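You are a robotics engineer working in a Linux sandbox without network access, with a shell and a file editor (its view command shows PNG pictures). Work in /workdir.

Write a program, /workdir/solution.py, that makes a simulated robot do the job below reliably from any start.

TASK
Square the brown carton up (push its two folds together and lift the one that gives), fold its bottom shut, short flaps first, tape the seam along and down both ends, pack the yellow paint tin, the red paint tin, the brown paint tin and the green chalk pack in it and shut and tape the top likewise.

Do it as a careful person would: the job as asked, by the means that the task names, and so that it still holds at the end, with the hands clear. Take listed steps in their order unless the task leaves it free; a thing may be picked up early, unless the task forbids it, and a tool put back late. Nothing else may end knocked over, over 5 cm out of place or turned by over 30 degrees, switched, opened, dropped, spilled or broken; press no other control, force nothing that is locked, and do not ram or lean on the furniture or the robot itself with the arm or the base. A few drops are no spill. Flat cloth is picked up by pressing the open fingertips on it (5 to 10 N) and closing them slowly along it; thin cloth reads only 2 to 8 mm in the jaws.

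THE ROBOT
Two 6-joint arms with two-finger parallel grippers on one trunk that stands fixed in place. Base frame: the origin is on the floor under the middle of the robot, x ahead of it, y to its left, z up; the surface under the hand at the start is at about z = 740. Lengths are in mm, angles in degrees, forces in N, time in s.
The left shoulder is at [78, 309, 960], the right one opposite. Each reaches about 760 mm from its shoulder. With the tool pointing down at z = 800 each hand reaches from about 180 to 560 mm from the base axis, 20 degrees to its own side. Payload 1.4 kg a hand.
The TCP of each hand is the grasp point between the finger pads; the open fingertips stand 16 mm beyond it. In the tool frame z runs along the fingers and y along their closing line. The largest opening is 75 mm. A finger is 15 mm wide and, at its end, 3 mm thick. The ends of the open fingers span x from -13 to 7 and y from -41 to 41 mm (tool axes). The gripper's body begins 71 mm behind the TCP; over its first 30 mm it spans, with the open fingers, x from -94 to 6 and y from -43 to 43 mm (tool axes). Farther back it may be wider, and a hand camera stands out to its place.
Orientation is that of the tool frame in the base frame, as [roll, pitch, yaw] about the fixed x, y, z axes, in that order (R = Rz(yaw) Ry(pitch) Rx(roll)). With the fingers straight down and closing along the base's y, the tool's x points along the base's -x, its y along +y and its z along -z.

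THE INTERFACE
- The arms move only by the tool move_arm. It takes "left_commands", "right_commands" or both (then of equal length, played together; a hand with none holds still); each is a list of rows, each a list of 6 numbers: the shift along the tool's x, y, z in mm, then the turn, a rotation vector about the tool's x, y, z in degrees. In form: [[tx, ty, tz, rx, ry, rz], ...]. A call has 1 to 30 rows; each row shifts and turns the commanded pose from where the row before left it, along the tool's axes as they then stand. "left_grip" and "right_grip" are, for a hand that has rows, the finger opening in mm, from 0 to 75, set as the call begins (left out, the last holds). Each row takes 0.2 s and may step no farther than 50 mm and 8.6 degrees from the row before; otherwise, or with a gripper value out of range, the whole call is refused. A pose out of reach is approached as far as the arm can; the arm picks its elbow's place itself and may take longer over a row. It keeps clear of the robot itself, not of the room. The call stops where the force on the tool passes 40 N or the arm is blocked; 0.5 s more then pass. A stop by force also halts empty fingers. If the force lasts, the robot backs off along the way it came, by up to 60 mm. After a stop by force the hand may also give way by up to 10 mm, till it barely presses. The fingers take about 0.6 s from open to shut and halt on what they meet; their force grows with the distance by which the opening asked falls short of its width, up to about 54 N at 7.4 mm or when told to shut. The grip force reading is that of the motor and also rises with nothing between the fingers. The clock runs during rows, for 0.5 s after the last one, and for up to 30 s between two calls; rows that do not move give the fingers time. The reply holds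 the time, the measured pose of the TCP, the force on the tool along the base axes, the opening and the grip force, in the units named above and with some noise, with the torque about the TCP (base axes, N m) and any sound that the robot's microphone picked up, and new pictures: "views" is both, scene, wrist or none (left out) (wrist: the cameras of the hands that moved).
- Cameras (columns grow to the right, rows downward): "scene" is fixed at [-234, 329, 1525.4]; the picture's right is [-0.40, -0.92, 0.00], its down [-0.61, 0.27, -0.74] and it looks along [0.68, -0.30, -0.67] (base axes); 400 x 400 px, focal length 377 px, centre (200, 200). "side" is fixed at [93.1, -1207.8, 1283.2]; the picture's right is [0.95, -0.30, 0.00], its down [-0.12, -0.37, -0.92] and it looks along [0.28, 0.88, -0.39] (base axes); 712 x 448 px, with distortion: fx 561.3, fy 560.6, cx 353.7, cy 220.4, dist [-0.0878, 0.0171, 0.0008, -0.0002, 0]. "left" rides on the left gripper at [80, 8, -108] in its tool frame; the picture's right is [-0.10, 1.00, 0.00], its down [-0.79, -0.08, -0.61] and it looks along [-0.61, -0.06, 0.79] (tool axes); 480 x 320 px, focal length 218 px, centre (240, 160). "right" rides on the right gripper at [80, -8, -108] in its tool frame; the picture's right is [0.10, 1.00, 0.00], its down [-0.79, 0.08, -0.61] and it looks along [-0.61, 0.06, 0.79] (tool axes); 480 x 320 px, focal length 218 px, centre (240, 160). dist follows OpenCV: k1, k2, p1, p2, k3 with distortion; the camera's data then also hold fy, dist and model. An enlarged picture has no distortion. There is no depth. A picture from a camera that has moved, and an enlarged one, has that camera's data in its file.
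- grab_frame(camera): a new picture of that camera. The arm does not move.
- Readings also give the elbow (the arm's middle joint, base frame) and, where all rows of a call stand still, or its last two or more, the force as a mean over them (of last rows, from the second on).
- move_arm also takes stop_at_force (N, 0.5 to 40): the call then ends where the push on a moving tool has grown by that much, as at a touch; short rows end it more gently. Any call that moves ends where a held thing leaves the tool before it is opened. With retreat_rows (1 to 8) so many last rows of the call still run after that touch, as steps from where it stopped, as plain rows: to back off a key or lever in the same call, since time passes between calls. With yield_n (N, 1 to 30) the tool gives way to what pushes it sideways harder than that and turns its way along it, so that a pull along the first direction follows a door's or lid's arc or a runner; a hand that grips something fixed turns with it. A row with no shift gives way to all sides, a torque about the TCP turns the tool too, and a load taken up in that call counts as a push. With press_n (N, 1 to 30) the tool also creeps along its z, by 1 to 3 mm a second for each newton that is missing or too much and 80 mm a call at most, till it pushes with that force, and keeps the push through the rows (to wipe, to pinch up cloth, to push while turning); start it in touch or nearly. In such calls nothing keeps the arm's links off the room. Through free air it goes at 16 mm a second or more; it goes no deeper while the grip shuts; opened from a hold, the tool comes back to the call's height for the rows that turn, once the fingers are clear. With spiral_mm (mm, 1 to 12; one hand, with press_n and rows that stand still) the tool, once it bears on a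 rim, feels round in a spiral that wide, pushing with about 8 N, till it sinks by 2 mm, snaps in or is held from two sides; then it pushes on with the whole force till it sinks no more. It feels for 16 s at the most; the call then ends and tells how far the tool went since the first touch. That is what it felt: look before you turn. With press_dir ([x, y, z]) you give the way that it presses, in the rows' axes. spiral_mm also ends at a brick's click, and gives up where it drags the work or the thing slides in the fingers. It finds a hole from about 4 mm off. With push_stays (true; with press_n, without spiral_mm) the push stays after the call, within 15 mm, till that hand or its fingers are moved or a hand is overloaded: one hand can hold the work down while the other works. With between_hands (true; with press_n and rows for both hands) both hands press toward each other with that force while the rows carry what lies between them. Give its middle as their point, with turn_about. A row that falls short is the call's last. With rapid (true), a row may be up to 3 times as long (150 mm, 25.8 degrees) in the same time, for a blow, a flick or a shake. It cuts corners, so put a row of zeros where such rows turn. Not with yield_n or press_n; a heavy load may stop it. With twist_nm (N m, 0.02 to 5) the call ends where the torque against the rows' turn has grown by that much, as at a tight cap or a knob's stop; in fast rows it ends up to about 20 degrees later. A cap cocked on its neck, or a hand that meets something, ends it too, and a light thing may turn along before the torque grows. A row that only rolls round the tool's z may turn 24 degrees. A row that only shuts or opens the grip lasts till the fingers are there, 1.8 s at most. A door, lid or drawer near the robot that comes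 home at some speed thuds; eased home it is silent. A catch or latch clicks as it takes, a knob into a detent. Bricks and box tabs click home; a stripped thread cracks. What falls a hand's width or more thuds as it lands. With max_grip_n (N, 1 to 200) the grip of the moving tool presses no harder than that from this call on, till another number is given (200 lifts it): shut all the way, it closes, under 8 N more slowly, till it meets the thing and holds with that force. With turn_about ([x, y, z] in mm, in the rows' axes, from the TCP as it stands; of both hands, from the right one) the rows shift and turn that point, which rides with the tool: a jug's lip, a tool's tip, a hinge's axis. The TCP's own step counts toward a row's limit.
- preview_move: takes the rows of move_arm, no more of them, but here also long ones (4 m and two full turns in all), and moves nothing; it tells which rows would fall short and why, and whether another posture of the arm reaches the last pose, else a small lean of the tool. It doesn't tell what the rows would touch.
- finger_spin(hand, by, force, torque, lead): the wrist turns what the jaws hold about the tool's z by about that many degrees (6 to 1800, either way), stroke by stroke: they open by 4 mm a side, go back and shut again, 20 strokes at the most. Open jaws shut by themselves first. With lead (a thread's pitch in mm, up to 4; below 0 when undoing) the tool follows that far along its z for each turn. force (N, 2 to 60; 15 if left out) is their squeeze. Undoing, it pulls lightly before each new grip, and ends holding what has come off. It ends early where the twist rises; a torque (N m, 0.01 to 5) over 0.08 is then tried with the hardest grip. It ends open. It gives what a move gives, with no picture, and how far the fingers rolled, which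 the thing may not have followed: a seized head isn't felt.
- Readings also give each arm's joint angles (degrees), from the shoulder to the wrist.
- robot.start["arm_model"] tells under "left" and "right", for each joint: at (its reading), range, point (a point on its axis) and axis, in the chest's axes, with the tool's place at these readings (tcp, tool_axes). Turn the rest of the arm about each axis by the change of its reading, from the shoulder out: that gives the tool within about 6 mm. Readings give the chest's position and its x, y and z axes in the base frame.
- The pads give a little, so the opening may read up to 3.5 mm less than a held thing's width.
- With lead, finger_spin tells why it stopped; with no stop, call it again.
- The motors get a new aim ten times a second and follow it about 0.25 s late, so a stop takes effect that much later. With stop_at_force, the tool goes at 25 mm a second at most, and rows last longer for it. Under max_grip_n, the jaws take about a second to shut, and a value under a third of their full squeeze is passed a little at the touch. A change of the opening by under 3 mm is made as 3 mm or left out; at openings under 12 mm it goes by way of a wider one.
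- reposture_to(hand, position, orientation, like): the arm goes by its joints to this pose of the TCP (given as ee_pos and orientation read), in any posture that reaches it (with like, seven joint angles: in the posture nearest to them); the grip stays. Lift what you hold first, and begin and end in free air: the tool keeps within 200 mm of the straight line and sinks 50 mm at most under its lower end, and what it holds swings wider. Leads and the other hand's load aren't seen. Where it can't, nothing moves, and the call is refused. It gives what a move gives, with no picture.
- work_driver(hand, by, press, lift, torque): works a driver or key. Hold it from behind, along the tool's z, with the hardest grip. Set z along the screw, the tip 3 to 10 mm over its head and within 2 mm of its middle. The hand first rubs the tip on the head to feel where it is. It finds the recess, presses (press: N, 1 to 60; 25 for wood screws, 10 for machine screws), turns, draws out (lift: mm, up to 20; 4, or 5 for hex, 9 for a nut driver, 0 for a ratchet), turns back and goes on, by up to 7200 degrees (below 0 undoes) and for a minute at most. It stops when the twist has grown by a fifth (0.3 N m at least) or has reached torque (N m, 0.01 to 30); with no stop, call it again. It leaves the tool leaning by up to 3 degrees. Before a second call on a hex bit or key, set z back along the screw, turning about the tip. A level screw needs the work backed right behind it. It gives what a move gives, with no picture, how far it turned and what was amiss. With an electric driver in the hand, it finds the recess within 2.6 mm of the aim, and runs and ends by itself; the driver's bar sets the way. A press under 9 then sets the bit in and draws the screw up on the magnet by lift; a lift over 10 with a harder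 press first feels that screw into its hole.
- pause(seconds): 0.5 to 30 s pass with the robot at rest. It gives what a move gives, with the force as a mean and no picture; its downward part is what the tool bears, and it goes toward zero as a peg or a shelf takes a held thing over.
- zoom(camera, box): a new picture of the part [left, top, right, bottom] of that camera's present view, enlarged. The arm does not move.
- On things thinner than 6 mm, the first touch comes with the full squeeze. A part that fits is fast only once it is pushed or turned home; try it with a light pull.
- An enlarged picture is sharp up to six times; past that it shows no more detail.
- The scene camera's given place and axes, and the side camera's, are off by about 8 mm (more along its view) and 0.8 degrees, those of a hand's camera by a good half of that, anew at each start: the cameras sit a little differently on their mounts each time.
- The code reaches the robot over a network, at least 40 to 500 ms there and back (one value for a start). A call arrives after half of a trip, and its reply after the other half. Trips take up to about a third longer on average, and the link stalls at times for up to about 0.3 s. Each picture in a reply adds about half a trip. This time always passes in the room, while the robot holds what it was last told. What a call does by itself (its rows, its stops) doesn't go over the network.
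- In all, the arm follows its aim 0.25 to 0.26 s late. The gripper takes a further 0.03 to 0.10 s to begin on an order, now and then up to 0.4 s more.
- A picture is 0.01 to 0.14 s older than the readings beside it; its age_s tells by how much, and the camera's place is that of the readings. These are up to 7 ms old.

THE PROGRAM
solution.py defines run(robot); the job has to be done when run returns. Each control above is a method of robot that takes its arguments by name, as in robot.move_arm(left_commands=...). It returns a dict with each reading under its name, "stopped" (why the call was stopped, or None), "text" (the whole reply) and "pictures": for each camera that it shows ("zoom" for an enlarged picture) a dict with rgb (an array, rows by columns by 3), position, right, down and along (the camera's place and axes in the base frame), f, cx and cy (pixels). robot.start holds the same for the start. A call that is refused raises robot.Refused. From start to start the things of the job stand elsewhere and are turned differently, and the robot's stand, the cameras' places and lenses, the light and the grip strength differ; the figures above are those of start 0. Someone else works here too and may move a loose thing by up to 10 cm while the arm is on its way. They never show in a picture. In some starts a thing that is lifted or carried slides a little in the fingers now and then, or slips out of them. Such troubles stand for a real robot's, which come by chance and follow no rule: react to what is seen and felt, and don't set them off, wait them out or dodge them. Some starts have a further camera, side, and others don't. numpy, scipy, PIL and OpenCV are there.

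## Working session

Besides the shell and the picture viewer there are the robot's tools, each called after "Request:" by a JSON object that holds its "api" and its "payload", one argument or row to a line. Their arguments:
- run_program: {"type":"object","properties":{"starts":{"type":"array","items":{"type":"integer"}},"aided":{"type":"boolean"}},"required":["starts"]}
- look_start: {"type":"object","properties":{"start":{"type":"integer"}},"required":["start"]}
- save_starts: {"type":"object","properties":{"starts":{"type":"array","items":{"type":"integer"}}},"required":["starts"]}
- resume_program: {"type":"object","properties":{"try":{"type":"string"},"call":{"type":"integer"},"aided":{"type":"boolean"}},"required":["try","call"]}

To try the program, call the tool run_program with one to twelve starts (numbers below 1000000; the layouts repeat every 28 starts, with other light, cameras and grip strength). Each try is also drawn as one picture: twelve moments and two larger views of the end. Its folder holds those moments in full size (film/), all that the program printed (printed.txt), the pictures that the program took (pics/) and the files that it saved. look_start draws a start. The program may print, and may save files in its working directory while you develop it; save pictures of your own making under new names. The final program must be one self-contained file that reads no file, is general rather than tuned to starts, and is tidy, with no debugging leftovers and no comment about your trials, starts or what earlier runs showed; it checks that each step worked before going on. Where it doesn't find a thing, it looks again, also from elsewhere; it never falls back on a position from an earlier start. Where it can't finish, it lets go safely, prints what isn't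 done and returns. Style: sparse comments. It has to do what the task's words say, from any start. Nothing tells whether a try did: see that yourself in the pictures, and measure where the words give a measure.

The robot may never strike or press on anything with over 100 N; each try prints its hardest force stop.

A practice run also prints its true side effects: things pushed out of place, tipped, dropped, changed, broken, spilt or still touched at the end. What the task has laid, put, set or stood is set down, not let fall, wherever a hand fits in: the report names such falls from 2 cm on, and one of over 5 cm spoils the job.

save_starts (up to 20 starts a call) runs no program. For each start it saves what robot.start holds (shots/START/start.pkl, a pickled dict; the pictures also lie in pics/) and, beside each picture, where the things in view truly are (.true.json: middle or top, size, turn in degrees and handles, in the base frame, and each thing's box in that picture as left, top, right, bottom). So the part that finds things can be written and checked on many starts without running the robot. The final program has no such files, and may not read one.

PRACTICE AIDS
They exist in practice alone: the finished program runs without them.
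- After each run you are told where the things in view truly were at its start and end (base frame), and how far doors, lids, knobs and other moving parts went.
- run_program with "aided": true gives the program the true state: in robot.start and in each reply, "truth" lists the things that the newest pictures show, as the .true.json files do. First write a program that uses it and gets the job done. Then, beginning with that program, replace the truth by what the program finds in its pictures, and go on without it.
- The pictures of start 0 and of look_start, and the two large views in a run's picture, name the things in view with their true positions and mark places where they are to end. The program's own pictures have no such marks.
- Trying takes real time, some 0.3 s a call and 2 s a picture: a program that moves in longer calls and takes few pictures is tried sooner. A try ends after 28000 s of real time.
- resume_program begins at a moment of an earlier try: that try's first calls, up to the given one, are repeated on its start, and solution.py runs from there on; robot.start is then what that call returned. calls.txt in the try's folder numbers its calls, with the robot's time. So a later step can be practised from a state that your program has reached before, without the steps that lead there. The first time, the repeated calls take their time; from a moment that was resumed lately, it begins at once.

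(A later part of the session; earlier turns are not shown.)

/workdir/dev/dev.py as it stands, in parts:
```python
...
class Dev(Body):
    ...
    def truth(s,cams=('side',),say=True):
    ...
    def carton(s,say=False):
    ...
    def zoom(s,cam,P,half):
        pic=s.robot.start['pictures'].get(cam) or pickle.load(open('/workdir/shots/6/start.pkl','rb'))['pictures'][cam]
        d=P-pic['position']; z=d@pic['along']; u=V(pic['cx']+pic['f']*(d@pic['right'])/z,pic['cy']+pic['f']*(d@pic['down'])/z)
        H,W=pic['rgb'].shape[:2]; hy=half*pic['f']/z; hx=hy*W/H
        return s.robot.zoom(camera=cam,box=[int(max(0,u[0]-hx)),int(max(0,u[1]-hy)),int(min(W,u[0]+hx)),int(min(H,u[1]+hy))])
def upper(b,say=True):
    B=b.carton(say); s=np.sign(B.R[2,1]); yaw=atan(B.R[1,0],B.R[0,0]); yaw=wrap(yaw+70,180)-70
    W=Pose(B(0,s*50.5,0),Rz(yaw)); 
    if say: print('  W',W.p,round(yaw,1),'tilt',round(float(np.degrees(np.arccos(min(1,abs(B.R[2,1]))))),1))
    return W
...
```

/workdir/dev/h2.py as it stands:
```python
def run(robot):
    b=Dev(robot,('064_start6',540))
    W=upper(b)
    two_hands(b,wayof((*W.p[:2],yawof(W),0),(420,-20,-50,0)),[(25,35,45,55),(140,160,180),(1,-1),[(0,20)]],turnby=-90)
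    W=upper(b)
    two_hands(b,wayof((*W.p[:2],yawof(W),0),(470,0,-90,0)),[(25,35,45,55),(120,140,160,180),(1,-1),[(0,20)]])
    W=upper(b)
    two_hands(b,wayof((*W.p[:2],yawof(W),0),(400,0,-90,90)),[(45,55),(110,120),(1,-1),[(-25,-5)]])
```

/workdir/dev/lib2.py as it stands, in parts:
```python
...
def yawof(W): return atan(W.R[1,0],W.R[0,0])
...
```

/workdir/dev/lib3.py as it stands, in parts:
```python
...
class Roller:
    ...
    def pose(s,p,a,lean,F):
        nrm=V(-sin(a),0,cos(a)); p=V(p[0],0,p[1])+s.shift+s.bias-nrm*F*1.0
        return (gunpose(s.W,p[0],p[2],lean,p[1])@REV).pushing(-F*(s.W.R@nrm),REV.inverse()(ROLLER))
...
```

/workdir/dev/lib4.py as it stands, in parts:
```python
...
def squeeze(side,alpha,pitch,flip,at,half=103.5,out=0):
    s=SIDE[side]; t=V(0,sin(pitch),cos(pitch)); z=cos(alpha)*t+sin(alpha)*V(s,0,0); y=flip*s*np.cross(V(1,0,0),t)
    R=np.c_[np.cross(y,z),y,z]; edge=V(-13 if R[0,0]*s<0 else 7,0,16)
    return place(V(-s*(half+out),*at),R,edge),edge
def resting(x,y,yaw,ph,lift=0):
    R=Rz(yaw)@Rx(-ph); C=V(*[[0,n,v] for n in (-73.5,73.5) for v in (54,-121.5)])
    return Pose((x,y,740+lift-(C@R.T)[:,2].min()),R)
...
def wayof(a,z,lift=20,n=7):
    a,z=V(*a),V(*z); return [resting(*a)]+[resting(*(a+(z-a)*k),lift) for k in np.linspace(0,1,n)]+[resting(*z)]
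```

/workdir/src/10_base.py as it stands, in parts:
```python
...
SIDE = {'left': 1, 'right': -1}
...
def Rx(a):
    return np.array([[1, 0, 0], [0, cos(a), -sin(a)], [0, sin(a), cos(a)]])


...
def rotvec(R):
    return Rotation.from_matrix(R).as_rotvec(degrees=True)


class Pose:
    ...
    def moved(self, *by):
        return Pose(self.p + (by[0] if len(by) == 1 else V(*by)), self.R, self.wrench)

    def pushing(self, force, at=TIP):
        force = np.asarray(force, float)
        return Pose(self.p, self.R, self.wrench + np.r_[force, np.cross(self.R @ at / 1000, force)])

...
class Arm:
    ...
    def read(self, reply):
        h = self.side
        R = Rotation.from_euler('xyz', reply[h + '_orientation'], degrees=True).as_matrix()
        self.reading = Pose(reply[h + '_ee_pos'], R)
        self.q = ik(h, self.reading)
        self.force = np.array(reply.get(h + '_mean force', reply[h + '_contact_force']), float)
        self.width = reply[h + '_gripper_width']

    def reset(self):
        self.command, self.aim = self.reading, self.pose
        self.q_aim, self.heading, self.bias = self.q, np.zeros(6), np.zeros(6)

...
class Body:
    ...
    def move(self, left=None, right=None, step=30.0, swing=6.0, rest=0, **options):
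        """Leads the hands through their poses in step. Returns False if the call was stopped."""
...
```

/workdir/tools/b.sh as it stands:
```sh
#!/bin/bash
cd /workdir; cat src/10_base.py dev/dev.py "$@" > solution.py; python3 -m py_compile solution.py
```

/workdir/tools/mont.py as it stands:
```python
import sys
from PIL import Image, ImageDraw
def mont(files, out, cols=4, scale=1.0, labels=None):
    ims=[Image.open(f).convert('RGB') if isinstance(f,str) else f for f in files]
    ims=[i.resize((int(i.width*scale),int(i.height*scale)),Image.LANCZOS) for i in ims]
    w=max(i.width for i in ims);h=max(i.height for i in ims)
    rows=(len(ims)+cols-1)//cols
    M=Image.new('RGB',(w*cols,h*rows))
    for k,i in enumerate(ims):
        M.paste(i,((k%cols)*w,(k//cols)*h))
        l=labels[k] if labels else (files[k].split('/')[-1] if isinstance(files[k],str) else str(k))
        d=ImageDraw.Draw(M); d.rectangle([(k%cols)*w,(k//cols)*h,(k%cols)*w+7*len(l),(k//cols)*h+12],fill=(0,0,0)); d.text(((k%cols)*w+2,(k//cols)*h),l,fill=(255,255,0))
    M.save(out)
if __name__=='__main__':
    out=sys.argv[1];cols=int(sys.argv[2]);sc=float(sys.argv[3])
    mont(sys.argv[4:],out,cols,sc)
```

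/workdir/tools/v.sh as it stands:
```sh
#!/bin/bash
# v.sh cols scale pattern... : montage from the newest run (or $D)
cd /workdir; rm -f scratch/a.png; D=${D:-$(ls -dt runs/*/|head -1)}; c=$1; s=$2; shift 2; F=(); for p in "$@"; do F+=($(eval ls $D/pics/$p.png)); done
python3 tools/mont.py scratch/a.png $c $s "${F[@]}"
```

Request:
{"api": "resume_program", "payload": {
  "try": "064_start6",
  "call": 540,
  "aided": true
}}

```text
start 6: the program ran to its end; ended at 555 s after 54 calls; force stops 0; side effects: none; picture: runs/065_start6/film.png
truly, at the start (base frame, mm): brown carton middle [420.0, -60.0, 742.0], turned -90.0 degrees; yellow paint tin middle [457.0, 199.0, 759.0], turned 2.0 degrees; brown carton inside top [375.0, -60.0, 813.0], turned -90.0 degrees; red paint tin middle [604.0, 130.0, 759.0], turned -175.0 degrees; brown paint tin middle [474.0, 302.0, 759.0], turned -159.0 degrees; green chalk pack middle [342.0, 296.0, 753.0], turned -70.0 degrees; brown carton left bottom flap middle [338.0, -30.0, 748.0], turned to 0.0 degrees (shut 90.0, open 0.0); brown carton front bottom flap middle [334.0, -60.0, 742.0], turned to 0.0 degrees (shut 90.0, open 0.0); brown carton left wall middle [420.0, -30.0, 748.0], turned to 2.0 degrees (shut 90.0, open 0.0); brown carton back bottom flap middle [334.0, -200.0, 751.0], turned to 0.0 degrees (shut 90.0, open 0.0); brown carton right bottom flap middle [338.0, -230.0, 744.0], turned to -0.0 degrees (shut 90.0, open 0.0); brown carton back wall middle [420.0, -200.0, 751.0], turned to 178.0 degrees (shut 90.0, open 0.0); brown carton left top flap middle [502.0, -30.0, 748.0], turned to 0.0 degrees (shut 90.0, open 0.0); brown carton front top flap middle [506.0, -60.0, 742.0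], turned to 0.0 degrees (shut 90.0, open 0.0); brown carton right wall middle [420.0, -230.0, 744.0], turned to 2.0 degrees (shut 90.0, open 0.0); brown carton back top flap middle [506.0, -200.0, 751.0], turned to 0.0 degrees (shut 90.0, open 0.0)
truly, at the end (base frame, mm): brown carton middle [350.0, 18.0, 861.0], turned -86.0 degrees; yellow paint tin middle [457.0, 199.0, 759.0], turned 2.0 degrees; brown carton inside top [421.0, 23.0, 906.0], turned -86.0 degrees; red paint tin middle [604.0, 130.0, 759.0], turned -175.0 degrees; brown paint tin middle [474.0, 302.0, 759.0], turned -159.0 degrees; green chalk pack middle [342.0, 296.0, 753.0], turned -70.0 degrees; brown carton right wall middle [428.0, -81.0, 861.0], turned to 88.1 degrees (shut 90.0, open 0.0); brown carton right top flap middle [428.0, -81.0, 779.0], turned to -0.0 degrees (shut 90.0, open 0.0); brown carton left wall middle [415.0, 122.0, 861.0], turned to 88.1 degrees (shut 90.0, open 0.0); brown carton left top flap middle [415.0, 122.0, 779.0], turned to 0.2 degrees (shut 90.0, open 0.0); brown carton right bottom flap middle [427.0, -46.0, 904.0], turned to 97.3 degrees (shut 90.0, open 0.0); brown carton front bottom flap middle [385.0, 20.0, 912.0], turned to 90.2 degrees (shut 90.0, open 0.0); brown carton front top flap middle [350.0, 18.0, 775.0], turned to 1.0 degrees (shut 90.0, open 0.0); brown carton back bottom flap middle [458.0, 21.0, 912.0], turned to 90.2 degrees (shut 90.0, open 0.0); brown carton back wall middle [493.0, 23.0, 861.0], turned to 91.9 degrees (shut 90.0, open 0.0); brown carton back top flap middle [493.0, 23.0, 775.0], turned to 0.9 degrees (shut 90.0, open 0.0)
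truly, parts that move: brown carton left bottom flap turns from 90 (shut) to 0 (open) degrees: 0 at the start, 0 to 90 on the way, 89.9 at the end; brown carton front bottom flap turns from 90 (shut) to 0 (open) degrees: 0 at the start, 0 to 90.3 on the way, 90.2 at the end; brown carton left wall turns from 90 (shut) to 0 (open) degrees: 2 at the start, 2 to 88.1 on the way, 88.1 at the end; brown carton back bottom flap turns from 90 (shut) to 0 (open) degrees: 0 at the start, 0 to 90.3 on the way, 90.2 at the end; brown carton right bottom flap turns from 90 (shut) to 0 (open) degrees: -0 at the start, -0 to 97.9 on the way, 97.3 at the end; brown carton back wall turns from 90 (shut) to 0 (open) degrees: 178 at the start, 91.9 to 178 on the way, 91.9 at the end; brown carton left top flap turns from 90 (shut) to 0 (open) degrees: 0 at the start, 0 to 0.2 on the way, 0.2 at the end; brown carton front top flap turns from 90 (shut) to 0 (open) degrees: 0 at the start, 0 to 1.7 on the way, 1 at the end
3.6 -0.7] w 59.8
  T 558 brown[350, -61, 861]y-49t90 fb=90 kb=90 lb=90 rb=98 th=88
landed [-14.5   4.5  -0.5] [[ 0.7  0.   0.7]
 [-0.7  0.   0.7]
 [ 0.  -1.   0. ]]
  T 560 brown[350, -61, 861]y-49t90 fb=90 kb=90 lb=90 rb=98 th=88
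  W [405.5 -15.5 911.5] -48.6 tilt 0.0
left (np.float64(22.35384703311947), (45, 180, 1, (0, 20)))
right (24.41213220547627, (35, 120, -1, (0, 20)))
  568 l p [297.9  97.6 868.9] err [-25.6  20.1 -14.8] rot [7.1 8.4 0.2] F [-6.7  6.3  0.1] w 59.9
  568 r p [461.3 -94.1 885.4] err [-16.6  15.4  -0.6] rot [1.4 3.  3. ] F [ 1.5 -1.2 -1.2] w 59.8
  569 l p [347.2 117.9 887.2] err [-22.4  18.4 -16.4] rot [ 8.   8.  -0.9] F [-6.1  2.2 -0.7] w 59.9
  569 r p [ 456.2 -105.6  906.3] err [-18.7  13.3   0.3] rot [2.2 2.4 4.3] F [ 5.1 -1.3 -2.1] w 59.8
[-25.   11.8 -11.5]
  573 l p [428.  144.  861.2] err [-42.   20.  -22.4] rot [ 7.  10.1 -0.5] F [2.2 1.4 4.5] w 59.9
  573 r p [ 449.1 -102.1  889.2] err [-13.   16.3   3.2] rot [ 1.3 -0.2  4.8] F [-0.1 -2.3  3. ] w 59.8
  574 l p [419.4 195.4 852. ] err [-50.6  41.4 -31.6] rot [11.7 13.4  1.8] F [ 7.3 -0.3 -0.2] w 59.9
  574 r p [ 461.5 -150.6  884. ] err [-0.6 -2.2 -2.1] rot [-0.1  0.3 -0.3] F [ 1.6  1.4 -3.4] w 59.8
  T 576 brown[360, 14, 861]y-89t90 fb=90 kb=90 rb=97 th=88
landed [-38.   13.   -0.5] [[ 0.  0.  1.]
 [-1.  0.  0.]
 [ 0. -1.  0.]]
  T 578 brown[360, 14, 861]y-89t90 fb=90 kb=90 rb=97 th=88
  W [432.   13.  911.5] -88.9 tilt 0.0
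left (20.816330933176133, (55, 120, -1, (-25, -5)))
right (20.203212653425126, (55, 120, -1, (-25, -5)))
  586 l p [340.5 150.4 840.4] err [-61.2  17.4 -17.8] rot [ 9.3 12.3 -4.8] F [-0.6  2.5  3.2] w 59.9
  586 r p [396.1 -97.5 859.8] err [-10.3  10.7   1.6] rot [0.8 0.2 2.8] F [ 0.4 -1.8  1.1] w 59.8
  587 l p [349.6 142.7 904.6] err [-44.3  13.8  -8.5] rot [ 8.9 11.5 -2.6] F [-2.8 -0.2 -1.3] w 59.9
  587 r p [ 389.6 -102.6  918.5] err [-7.4  9.7  5.4] rot [ 1.9 -0.3  2.8] F [-0.4  2.  -2.6] w 59.8
[  0.2  11.8 -41. ]
  591 l p [345.6 150.5 829.5] err [-51.2  29.9 -12. ] rot [ 9.9 11.1  0.3] F [-0.8 -1.8  2.1] w 59.9
  591 r p [ 395.7 -110.9  847.6] err [-1.1  9.7  6.1] rot [ 1.9 -0.6  0.6] F [-3.8  1.4  1.3] w 59.8
  592 l p [345.1 198.3 830.6] err [-51.7  47.6 -10.9] rot [12.3 11.9  2. ] F [-1.6 -0.6  0.2] w 59.9
  592 r p [ 398.  -151.7  841.5] err [ 1.3 -1.1  0.1] rot [ 0.2 -0.2 -0.5] F [-4.1  1.9  1.3] w 59.8
  T 594 brown[350, 18, 861]y-86t90 fb=90 kb=90 rb=97 th=88
landed [21.5 20.5 47.5] [[ 0.1  0.   1. ]
 [-1.   0.   0.1]
 [ 0.  -1.   0. ]]
```

```bash
cd /workdir; sed -i "s/    W=upper(b)\n//" dev/h2.py; python3 - <<'E'
s=open('/workdir/dev/h2.py').read()
s=s.replace("540))\n","540)); b.left.reset(); b.move(left=b.left.aim.moved(0,0,10),say=1)\n",1)
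open('/workdir/dev/h2.py','w').write(s)
E
tools/b.sh dev/lib2.py dev/lib3.py dev/lib4.py dev/h2.py
```

```text
(no output)
```

Request:
{"api": "resume_program", "payload": {
  "try": "064_start6",
  "call": 540,
  "aided": true
}}

```text
start 6: the program ran to its end; ended at 555 s after 55 calls; force stops 0; side effects: none; picture: runs/066_start6/film.png
truly, at the start (base frame, mm): brown carton middle [420.0, -60.0, 742.0], turned -90.0 degrees; yellow paint tin middle [457.0, 199.0, 759.0], turned 2.0 degrees; brown carton inside top [375.0, -60.0, 813.0], turned -90.0 degrees; red paint tin middle [604.0, 130.0, 759.0], turned -175.0 degrees; brown paint tin middle [474.0, 302.0, 759.0], turned -159.0 degrees; green chalk pack middle [342.0, 296.0, 753.0], turned -70.0 degrees; brown carton left bottom flap middle [338.0, -30.0, 748.0], turned to 0.0 degrees (shut 90.0, open 0.0); brown carton front bottom flap middle [334.0, -60.0, 742.0], turned to 0.0 degrees (shut 90.0, open 0.0); brown carton left wall middle [420.0, -30.0, 748.0], turned to 2.0 degrees (shut 90.0, open 0.0); brown carton back bottom flap middle [334.0, -200.0, 751.0], turned to 0.0 degrees (shut 90.0, open 0.0); brown carton right bottom flap middle [338.0, -230.0, 744.0], turned to -0.0 degrees (shut 90.0, open 0.0); brown carton back wall middle [420.0, -200.0, 751.0], turned to 178.0 degrees (shut 90.0, open 0.0); brown carton left top flap middle [502.0, -30.0, 748.0], turned to 0.0 degrees (shut 90.0, open 0.0); brown carton front top flap middle [506.0, -60.0, 742.0], turned to 0.0 degrees (shut 90.0, open 0.0); brown carton right wall middle [420.0, -230.0, 744.0], turned to 2.0 degrees (shut 90.0, open 0.0); brown carton back top flap middle [506.0, -200.0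, 751.0], turned to 0.0 degrees (shut 90.0, open 0.0)
truly, at the end (base frame, mm): brown carton middle [363.0, 3.0, 861.0], turned -87.0 degrees; yellow paint tin middle [457.0, 199.0, 759.0], turned 2.0 degrees; brown carton inside top [435.0, 7.0, 906.0], turned -87.0 degrees; red paint tin middle [604.0, 130.0, 759.0], turned -175.0 degrees; brown paint tin middle [474.0, 302.0, 759.0], turned -159.0 degrees; green chalk pack middle [342.0, 296.0, 753.0], turned -70.0 degrees; brown carton left wall middle [429.0, 106.0, 861.0], turned to 88.1 degrees (shut 90.0, open 0.0); brown carton right wall middle [441.0, -97.0, 861.0], turned to 88.1 degrees (shut 90.0, open 0.0); brown carton left top flap middle [429.0, 106.0, 779.0], turned to -0.0 degrees (shut 90.0, open 0.0); brown carton right top flap middle [441.0, -97.0, 779.0], turned to -0.0 degrees (shut 90.0, open 0.0); brown carton left bottom flap middle [430.0, 71.0, 908.0], turned to 89.9 degrees (shut 90.0, open 0.0); brown carton right bottom flap middle [440.0, -62.0, 904.0], turned to 97.3 degrees (shut 90.0, open 0.0); brown carton front bottom flap middle [399.0, 5.0, 912.0], turned to 90.2 degrees (shut 90.0, open 0.0); brown carton front top flap middle [362.0, 3.0, 775.0], turned to -1.1 degrees (shut 90.0, open 0.0); brown carton back bottom flap middle [471.0, 5.0, 912.0], turned to 90.1 degrees (shut 90.0, open 0.0); brown carton back wall middle [507.0, 7.0, 861.0], turned to 91.9 degrees (shut 90.0, open 0.0)
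truly, parts that move: brown carton left bottom flap turns from 90 (shut) to 0 (open) degrees: 0 at the start, 0 to 89.9 on the way, 89.9 at the end; brown carton front bottom flap turns from 90 (shut) to 0 (open) degrees: 0 at the start, 0 to 90.3 on the way, 90.2 at the end; brown carton left wall turns from 90 (shut) to 0 (open) degrees: 2 at the start, 2 to 88.1 on the way, 88.1 at the end; brown carton back bottom flap turns from 90 (shut) to 0 (open) degrees: 0 at the start, 0 to 90.3 on the way, 90.1 at the end; brown carton right bottom flap turns from 90 (shut) to 0 (open) degrees: -0 at the start, -0 to 97.7 on the way, 97.3 at the end; brown carton back wall turns from 90 (shut) to 0 (open) degrees: 178 at the start, 91.9 to 178 on the way, 91.9 at the end; brown carton left top flap turns from 90 (shut) to 0 (open) degrees: 0 at the start, 0 to 0 on the way, -0 at the end; brown carton front top flap turns from 90 (shut) to 0 (open) degrees: 0 at the start, -1.1 to 1.7 on the way, -1.1 at the end
0.2] F [ 3.4  5.1 -0.6] w 59.8
  T 559 brown[388, -49, 905]y-49t111 fb=90 kb=90 lb=90 rb=98 th=88
landed [20.5 13.5 17.5] [[ 0.7 -0.3  0.7]
 [-0.8 -0.2  0.6]
 [ 0.  -0.9 -0.4]]
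  T 561 brown[388, -49, 905]y-49t111 fb=90 kb=90 lb=90 rb=98 th=88
  W [454.3   5.3 926.1] -49.4 tilt 21.1
left (27.574842503514702, (55, 180, 1, (0, 20)))
right (24.41213220547627, (35, 120, -1, (0, 20)))
  569 l p [370.4  93.8 879.6] err [-3.  -5.7 -0.4] rot [-0.7  0.3 -1.5] F [-9.1  8.   0.2] w 59.9
  569 r p [525.7 -88.1 886.3] err [0.3 1.5 0.2] rot [ 0.4 -0.8  0.6] F [ 8.7 -6.3 -0.3] w 59.8
  570 l p [398.5 109.1 903.6] err [-4.5 -4.9  3.6] rot [-1.2  0.  -1.4] F [-8.2  4.8 -0.7] w 59.9
  570 r p [ 506.2 -104.5  903.5] err [-0.2  1.  -2.5] rot [-0.2 -0.9  0.9] F [ 8.3 -4.5 -2.8] w 59.8
[-32.5 -20.5 -12. ]
  574 l p [464.9 123.3 883.6] err [-5.1 -0.8  3.5] rot [-0.3 -0.1 -0.2] F [1.  4.6 3.6] w 59.9
  574 r p [ 459.6 -115.2  885.7] err [-2.5  3.2 -0.4] rot [-0.7 -0.4  1. ] F [-0.6 -6.4  2.8] w 59.8
  575 l p [467.4 159.2 881.1] err [-2.6  5.1  1.1] rot [0.8 0.1 0.7] F [-4.8 -2.1 -0.3] w 59.9
  575 r p [ 461.6 -150.   884.3] err [-0.6 -1.6 -1.8] rot [ 0.   0.1 -0.3] F [ 3.3  1.3 -3.3] w 59.8
  T 577 brown[363, -10, 861]y-83t90 fb=90 kb=90 lb=90 rb=98 th=88
landed [-35.   -3.   -0.5] [[ 0.1  0.   1. ]
 [-1.   0.   0.1]
 [ 0.  -1.   0. ]]
  T 579 brown[363, -10, 861]y-83t90 fb=90 kb=90 lb=90 rb=98 th=88
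  W [435.   -3.  911.5] -82.7 tilt 0.0
left (12.987261669407474, (55, 120, -1, (-25, -5)))
right (24.85341646209594, (55, 120, -1, (-25, -5)))
  587 l p [389.2 111.  860.5] err [-2.7 -2.1  2.3] rot [-0.2 -0.4 -0.7] F [-3.1 11.2  2.5] w 59.9
  587 r p [ 417.9 -125.3  860.7] err [-4.8  0.9  2.4] rot [0.9 0.2 0.8] F [ 0.  -8.  -1.8] w 59.8
  588 l p [384.2 116.4 915.4] err [-3.1  0.5  2.3] rot [ 0.7 -0.7  0.3] F [-3.6  3.1 -1.7] w 59.9
  588 r p [ 403.  -121.3  914.5] err [-4.9  3.1  1.4] rot [ 0.7 -0.   1.3] F [-1.  -5.2 -3.1] w 59.8
[  2.7  -2.  -41. ]
  592 l p [394.1 125.8 842.8] err [-2.7  5.2  1.3] rot [0.7 1.1 1. ] F [-4.   6.5  1.2] w 59.9
  592 r p [ 412.  -112.8  889.6] err [15.3  7.8 48.1] rot [ 9.9 -0.3 -4.3] F [ -2.1 -10.4  13.7] w 60.5
  593 l p [394.7 154.  844.8] err [-2.   3.4  3.3] rot [ 0.4 -0.1  0.9] F [-4.  -2.4  1.6] w 59.9
  593 r p [ 398.  -151.6  842. ] err [ 1.3 -1.   0.5] rot [ 0.1 -0.5 -0.2] F [-2.4  2.2  1.7] w 59.8
  T 595 brown[363, 3, 861]y-87t90 fb=90 kb=90 lb=90 rb=97 th=88
landed [35.   4.5 47.5] [[ 0.1  0.   1. ]
 [-1.   0.   0.1]
 [ 0.  -1.   0. ]]
```

```bash
cd /workdir; head -22 runs/066_start6/printed.txt; tools/v.sh 3 1 '*zoom' '*left' '*right'
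```

```text
  541 l p [ 377.3  388.6 1040.8] err [-3.3 -0.1  0.6] rot [-0.   0.3  0. ] F [-4.7 -1.6 -4.1] w 0.0
  T 543 brown[414, -144, 861]y-5t90 fb=90 kb=90 rb=98 th=88
  W [423.5 -72.  911.5] -5.1 tilt 0.0
left (7.540653468480713, (25, 140, -1, (0, 20)))
right (29.758118333906452, (45, 180, 1, (0, 20)))
  551 l p [422.   10.6 895.3] err [-1.7 -4.3  4.9] rot [-1.2 -0.3 -0.7] F [-4.4 11.  -0.3] w 59.9
  551 r p [ 415.4 -161.7  886.5] err [0.2 4.  2.9] rot [1.  0.  0.2] F [ 0.3 -8.4 -1.6] w 59.8
  552 l p [437.4  28.5 908.3] err [-7.6 -0.8 -2.1] rot [ 0.3  0.3 -1.4] F [-5.9  6.1 -0.5] w 59.9
  552 r p [ 394.8 -132.9  911.4] err [ 4.7 10.1  7.7] rot [ 2.3 -1.9  1.8] F [ 4.1 -5.   1.6] w 59.8
[-0.8  0.7 -9.5]
  556 l p [477.4  40.4 905.5] err [-4.1 -1.  15.1] rot [-1.4 -0.8 -0.9] F [2.7 3.9 4.7] w 60.1
  556 r p [355.  -71.6 896.4] err [ 7.   8.8 12.7] rot [ 2.1 -2.5  0.8] F [-3.2 -3.7  3.2] w 59.8
  557 l p [503.9  62.2 898.2] err [-0.7  1.6  7.8] rot [-0.9 -0.4  0.5] F [-8.5  0.2  0.5] w 59.9
  557 r p [323.1 -98.5 884.8] err [-1.9  1.2  1.2] rot [ 0.3 -0.   0.2] F [ 3.4  5.1 -0.6] w 59.8
  T 559 brown[388, -49, 905]y-49t111 fb=90 kb=90 lb=90 rb=98 th=88
landed [20.5 13.5 17.5] [[ 0.7 -0.3  0.7]
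 [-0.8 -0.2  0.6]
 [ 0.  -0.9 -0.4]]
  T 561 brown[388, -49, 905]y-49t111 fb=90 kb=90 lb=90 rb=98 th=88
  W [454.3   5.3 926.1] -49.4 tilt 21.1
left (27.574842503514702, (55, 180, 1, (0, 20)))
right (24.41213220547627, (35, 120, -1, (0, 20)))
```

View /workdir/scratch/a.png

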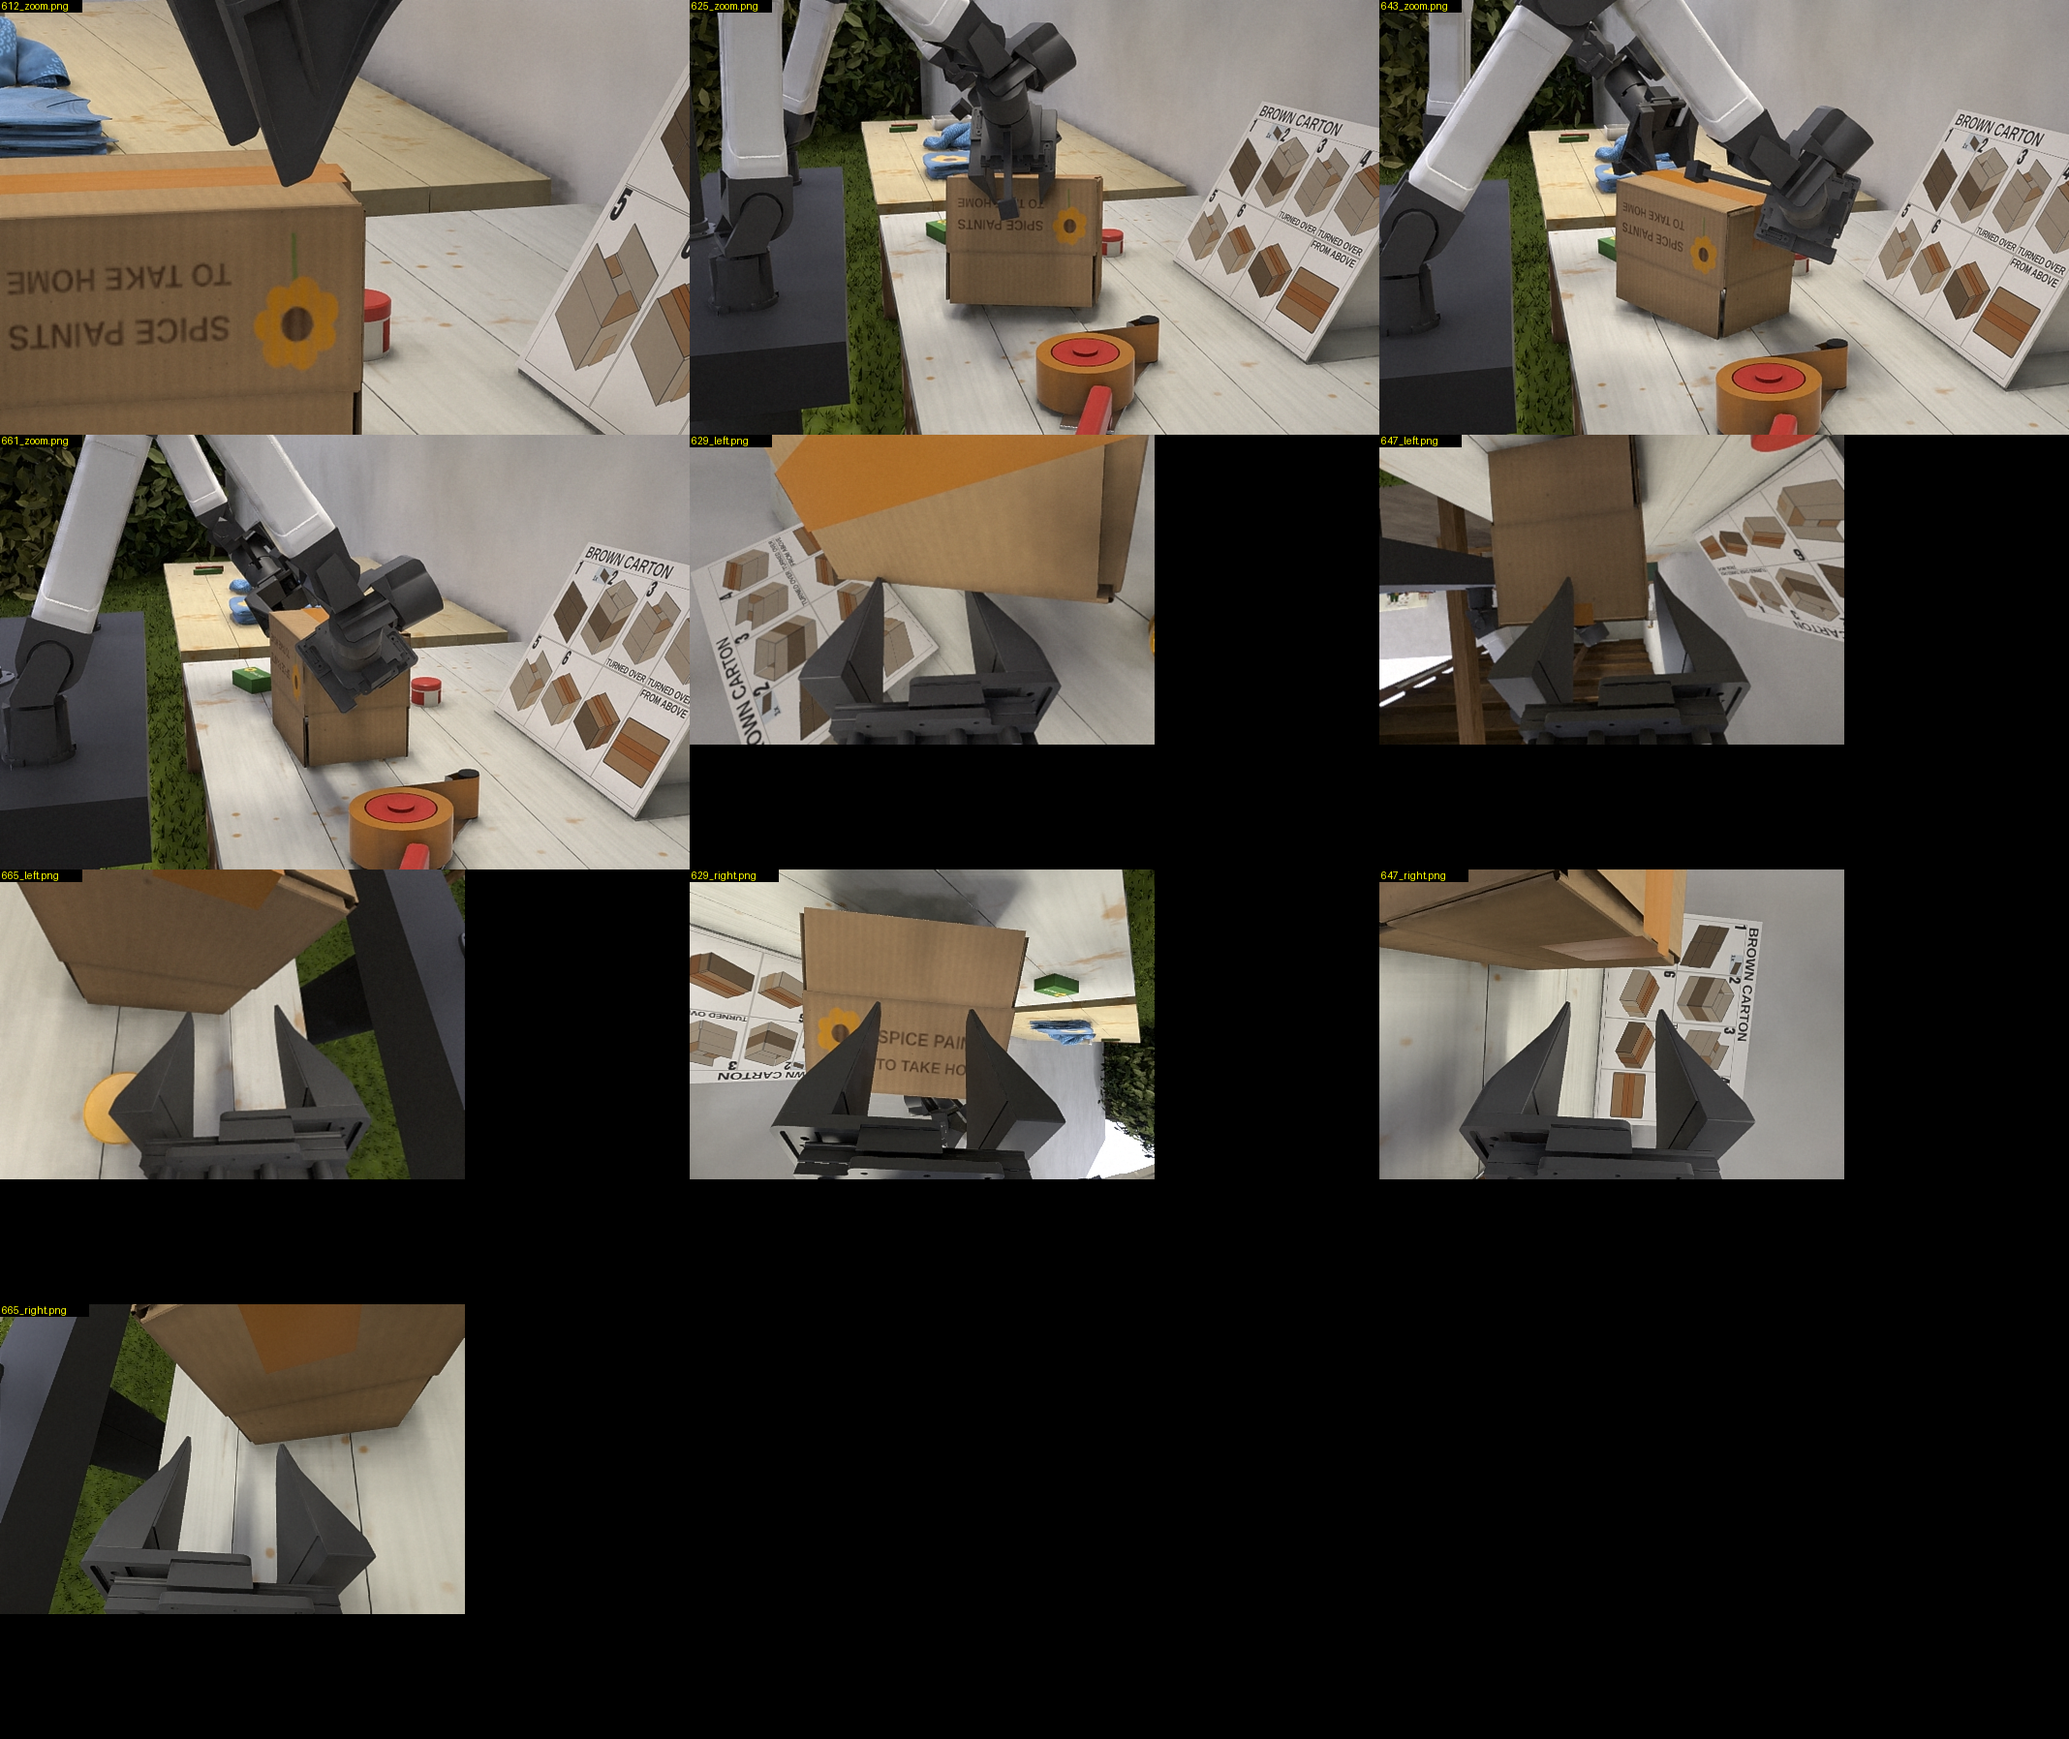

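```bash
cd /workdir; cat > dev/h3.py <<'E'
def run(robot):
    b=Dev(robot,('066_start6',586))
    W=upper(b); B0=resting(*W.p[:2],yawof(W),0)
    def P(h,B,out=0,F=0):
        g,e=squeeze(h,55,120,-1,(-25,-5),103.5,out); return (B@g).pushing(B.R[:,0]*SIDE[h]*F,e)
    for F in (7,14):
        b.move(**{h:[P(h,B0,4),P(h,B0,0,F)] for h in SIDE},step=8,say=1,views='wrist')
        for z in (4,8,14,20):
            b.move(**{h:P(h,B0.moved(0,0,z),0,F) for h in SIDE},step=4,say=1); b.truth()
        b.zoom('scene',B0.p,200)
        b.move(**{h:[P(h,B0,0,F),P(h,B0,10)] for h in SIDE},step=8)
E
tools/b.sh dev/lib2.py dev/lib3.py dev/lib4.py dev/h3.py
```

```text
(no output)
```

Request:
{"api": "resume_program", "payload": {
  "try": "066_start6",
  "call": 586,
  "aided": true
}}

```text
start 6: the program ran to its end; ended at 560 s after 24 calls; force stops 0; side effects: none; picture: runs/067_start6/film.png
truly, at the start (base frame, mm): brown carton middle [420.0, -60.0, 742.0], turned -90.0 degrees; yellow paint tin middle [457.0, 199.0, 759.0], turned 2.0 degrees; brown carton inside top [375.0, -60.0, 813.0], turned -90.0 degrees; red paint tin middle [604.0, 130.0, 759.0], turned -175.0 degrees; brown paint tin middle [474.0, 302.0, 759.0], turned -159.0 degrees; green chalk pack middle [342.0, 296.0, 753.0], turned -70.0 degrees; brown carton left bottom flap middle [338.0, -30.0, 748.0], turned to 0.0 degrees (shut 90.0, open 0.0); brown carton front bottom flap middle [334.0, -60.0, 742.0], turned to 0.0 degrees (shut 90.0, open 0.0); brown carton left wall middle [420.0, -30.0, 748.0], turned to 2.0 degrees (shut 90.0, open 0.0); brown carton back bottom flap middle [334.0, -200.0, 751.0], turned to 0.0 degrees (shut 90.0, open 0.0); brown carton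 right bottom flap middle [338.0, -230.0, 744.0], turned to -0.0 degrees (shut 90.0, open 0.0); brown carton back wall middle [420.0, -200.0, 751.0], turned to 178.0 degrees (shut 90.0, open 0.0); brown carton left top flap middle [502.0, -30.0, 748.0], turned to 0.0 degrees (shut 90.0, open 0.0); brown carton front top flap middle [506.0, -60.0, 742.0], turned to 0.0 degrees (shut 90.0, open 0.0); brown carton right wall middle [420.0, -230.0, 744.0], turned to 2.0 degrees (shut 90.0, open 0.0); brown carton back top flap middle [506.0, -200.0, 751.0], turned to 0.0 degrees (shut 90.0, open 0.0)
truly, at the end (base frame, mm): brown carton middle [364.0, -11.0, 861.0], turned -82.0 degrees; yellow paint tin middle [457.0, 199.0, 759.0], turned 2.0 degrees; brown carton inside top [435.0, -1.0, 906.0], turned -82.0 degrees; red paint tin middle [604.0, 130.0, 759.0], turned -175.0 degrees; brown paint tin middle [474.0, 302.0, 759.0], turned -159.0 degrees; green chalk pack middle [342.0, 296.0, 753.0], turned -70.0 degrees; brown carton left wall middle [421.0, 98.0, 861.0], turned to 88.1 degrees (shut 90.0, open 0.0); brown carton right wall middle [450.0, -104.0, 861.0], turned to 88.1 degrees (shut 90.0, open 0.0); brown carton right bottom flap middle [446.0, -69.0, 904.0], turned to 97.5 degrees (shut 90.0, open 0.0); brown carton left top flap middle [421.0, 98.0, 779.0], turned to -0.0 degrees (shut 90.0, open 0.0); brown carton left bottom flap middle [425.0, 62.0, 908.0], turned to 89.9 degrees (shut 90.0, open 0.0); brown carton right top flap middle [450.0, -104.0, 779.0], turned to -0.0 degrees (shut 90.0, open 0.0); brown carton front bottom flap middle [399.0, -6.0, 912.0], turned to 90.2 degrees (shut 90.0, open 0.0); brown carton back bottom flap middle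 [471.0, 0.0, 912.0], turned to 90.1 degrees (shut 90.0, open 0.0); brown carton front top flap middle [364.0, -11.0, 775.0], turned to 0.3 degrees (shut 90.0, open 0.0); brown carton back wall middle [506.0, 5.0, 861.0], turned to 91.9 degrees (shut 90.0, open 0.0)
truly, parts that move: brown carton left bottom flap turns from 90 (shut) to 0 (open) degrees: 0 at the start, 0 to 89.9 on the way, 89.9 at the end; brown carton front bottom flap turns from 90 (shut) to 0 (open) degrees: 0 at the start, 0 to 90.3 on the way, 90.2 at the end; brown carton left wall turns from 90 (shut) to 0 (open) degrees: 2 at the start, 2 to 88.1 on the way, 88.1 at the end; brown carton back bottom flap turns from 90 (shut) to 0 (open) degrees: 0 at the start, 0 to 90.3 on the way, 90.1 at the end; brown carton right bottom flap turns from 90 (shut) to 0 (open) degrees: -0 at the start, -0 to 97.7 on the way, 97.5 at the end; brown carton back wall turns from 90 (shut) to 0 (open) degrees: 178 at the start, 91.9 to 178 on the way, 91.9 at the end; brown carton left top flap turns from 90 (shut) to 0 (open) degrees: 0 at the start, 0 to 0 on the way, -0 at the end; brown carton front top flap turns from 90 (shut) to 0 (open) degrees: 0 at the start, 0 to 1.7 on the way, 0.3 at the end
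tilt 0.0
  589 l p [387.6 111.  860. ] err [-3.2 -1.9  1.8] rot [-0.3 -0.2 -0.9] F [-2.7  9.8  4. ] w 59.9
  589 r p [ 419.1 -125.4  861.8] err [-3.7  0.9  3.6] rot [0.9 0.  0.8] F [ 1.6 -8.7  1.5] w 59.8
  590 l p [389.  111.1 861.2] err [-1.7 -1.7 -1. ] rot [-0.   0.4 -0.4] F [ 1.2  9.6 -2.4] w 59.9
  590 r p [ 419.  -125.3  864.4] err [-3.8  1.   2.2] rot [0.7 0.5 0.7] F [ 2.4 -8.2  0.5] w 59.8
  T 591 brown[365, -12, 864]y-83t90 fb=90 kb=90 lb=90 rb=98 th=88
  592 l p [391.  111.2 866.4] err [ 0.2 -1.7  0.2] rot [0.5 0.2 0.2] F [ 1.9  7.5 -4.9] w 59.9
  592 r p [ 418.9 -125.2  867.1] err [-3.8  1.1  0.9] rot [0.8 0.6 0.7] F [ 1.8 -7.2 -3. ] w 59.8
  T 593 brown[366, -11, 865]y-84t90 fb=90 kb=90 lb=90 rb=98 th=88
  594 l p [389.1 111.6 870.8] err [-1.7 -1.3 -1.4] rot [0.4 0.2 0.3] F [ 0.6  7.3 -3.8] w 59.9
  594 r p [ 418.1 -125.   870.9] err [-4.6  1.3 -1.3] rot [0.7 1.  0.7] F [ 3.6 -7.6 -3.8] w 59.8
  T 595 brown[367, -10, 867]y-85t91 fb=90 kb=90 lb=90 rb=98 th=88
  596 l p [389.4 111.8 877.5] err [-1.4 -1.1 -0.7] rot [0.5 0.1 0.4] F [ 3.1  5.4 -7.5] w 59.9
  596 r p [ 418.2 -125.1  876.5] err [-4.6  1.2 -1.7] rot [0.7 1.1 0.7] F [ 4.1 -7.6 -4.6] w 59.8
  T 597 brown[368, -10, 873]y-85t91 fb=90 kb=90 lb=90 rb=98 th=88
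  600 l p [384.  109.7 861.4] err [-6.7 -3.1  3.2] rot [-0.2 -0.3 -1.5] F [-4.2 15.7  0.6] w 59.9
  600 r p [ 421.3 -123.8  863.8] err [-1.4  2.4  5.6] rot [ 1.  -0.4  0.7] F [  4.4 -13.9   1.8] w 59.9
  601 l p [384.8 109.9 862.8] err [-6.  -3.   0.6] rot [-0.1  0.2 -1.4] F [ 0.7 13.  -8.6] w 59.9
  601 r p [ 420.6 -123.7  866.2] err [-2.1  2.5  4. ] rot [1.  0.1 0.7] F [  5.  -13.8  -3.5] w 59.9
  T 602 brown[369, -11, 865]y-84t90 fb=90 kb=90 lb=90 rb=98 th=88
  603 l p [387.9 110.1 866.5] err [-2.9 -2.7  0.3] rot [ 0.4  0.2 -0.1] F [ 1.6 12.8 -5.2] w 59.9
  603 r p [ 418.5 -123.5  868.2] err [-4.2  2.7  1.9] rot [0.8 0.4 0.9] F [  2.1 -14.5  -1.2] w 59.9
  T 604 brown[367, -11, 866]y-84t91 fb=90 kb=90 lb=90 rb=98 th=88
  605 l p [388.8 110.6 871.9] err [-2.  -2.3 -0.3] rot [0.3 0.6 0.2] F [ 1.3 11.6 -2.5] w 59.9
  605 r p [ 416.7 -123.5  871.1] err [-6.   2.8 -1.1] rot [0.7 1.  0.9] F [  3.2 -13.3  -2.9] w 59.9
  T 606 brown[366, -10, 868]y-85t91 fb=90 kb=90 lb=90 rb=98 th=88
  607 l p [389.  110.9 877.6] err [-1.8 -1.9 -0.7] rot [0.4 0.6 0.2] F [ 1.7 12.5 -5. ] w 59.9
  607 r p [ 416.1 -123.7  875.3] err [-6.7  2.6 -3. ] rot [0.7 1.7 0.9] F [  2.6 -13.6  -5.1] w 59.9
  T 608 brown[365, -10, 872]y-85t92 fb=90 kb=90 lb=90 rb=98 th=88
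```

```bash
cd /workdir; head -12 runs/067_start6/printed.txt; tools/v.sh 3 1 '*zoom' '*left' '*right'
```

```text
  T 588 brown[363, -10, 861]y-83t90 fb=90 kb=90 rb=98 th=88
  W [434.5  -3.  911.5] -82.4 tilt 0.0
  589 l p [387.6 111.  860. ] err [-3.2 -1.9  1.8] rot [-0.3 -0.2 -0.9] F [-2.7  9.8  4. ] w 59.9
  589 r p [ 419.1 -125.4  861.8] err [-3.7  0.9  3.6] rot [0.9 0.  0.8] F [ 1.6 -8.7  1.5] w 59.8
  590 l p [389.  111.1 861.2] err [-1.7 -1.7 -1. ] rot [-0.   0.4 -0.4] F [ 1.2  9.6 -2.4] w 59.9
  590 r p [ 419.  -125.3  864.4] err [-3.8  1.   2.2] rot [0.7 0.5 0.7] F [ 2.4 -8.2  0.5] w 59.8
  T 591 brown[365, -12, 864]y-83t90 fb=90 kb=90 lb=90 rb=98 th=88
  592 l p [391.  111.2 866.4] err [ 0.2 -1.7  0.2] rot [0.5 0.2 0.2] F [ 1.9  7.5 -4.9] w 59.9
  592 r p [ 418.9 -125.2  867.1] err [-3.8  1.1  0.9] rot [0.8 0.6 0.7] F [ 1.8 -7.2 -3. ] w 59.8
  T 593 brown[366, -11, 865]y-84t90 fb=90 kb=90 lb=90 rb=98 th=88
  594 l p [389.1 111.6 870.8] err [-1.7 -1.3 -1.4] rot [0.4 0.2 0.3] F [ 0.6  7.3 -3.8] w 59.9
  594 r p [ 418.1 -125.   870.9] err [-4.6  1.3 -1.3] rot [0.7 1.  0.7] F [ 3.6 -7.6 -3.8] w 59.8
```

View /workdir/scratch/a.png

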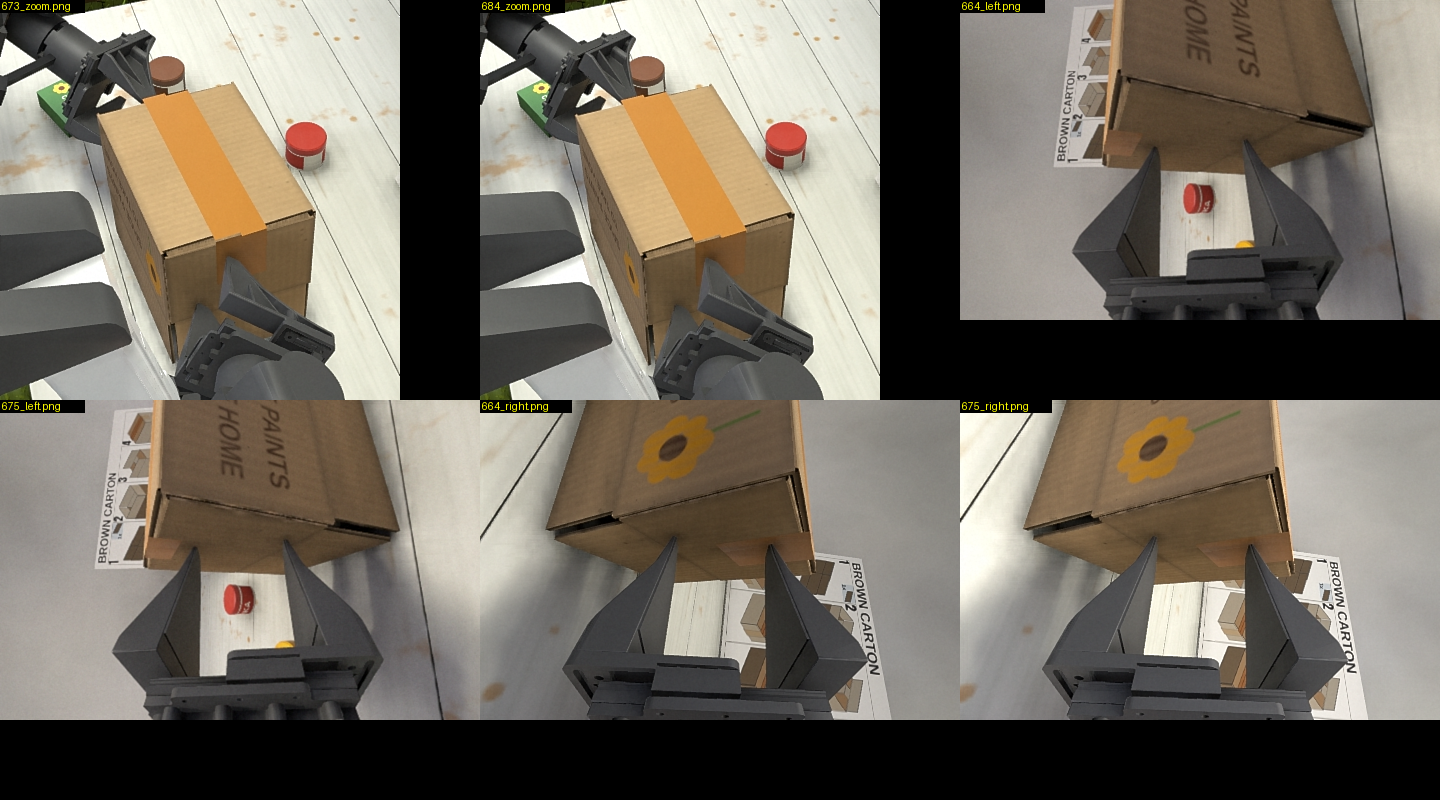

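```bash
cd /workdir; cat > dev/h3.py <<'E'
def run(robot):
    b=Dev(robot,('066_start6',586))
    W=upper(b); B0=resting(*W.p[:2],yawof(W),0); F=8
    def P(h,B,out=0,F=0):
        g,e=squeeze(h,55,120,-1,(-25,-5),103.5,out); return (B@g).pushing(B.R[:,0]*SIDE[h]*F,e)
    b.move(**{h:[P(h,B0,4),P(h,B0,0,F)] for h in SIDE},step=8)
    way=wayof((*W.p[:2],yawof(W),0),(400,0,-90,90),20,7)
    for B in way[1:]:
        b.move(**{h:P(h,B,0,F) for h in SIDE},step=15,swing=4); c=b.carton(); print(b.reply['time_s'],c.p-B.p,rotvec(c.R@Rx(-90)@B.R.T),b.left.pose.p-b.left.aim.p,b.right.pose.p-b.right.aim.p)
    b.zoom('scene',B0.p,200)
    b.move(**{h:[P(h,B,3),P(h,B,30)] for h in SIDE},step=8); b.carton(True)
E
tools/b.sh dev/lib2.py dev/lib3.py dev/lib4.py dev/h3.py
```

```text
(no output)
```

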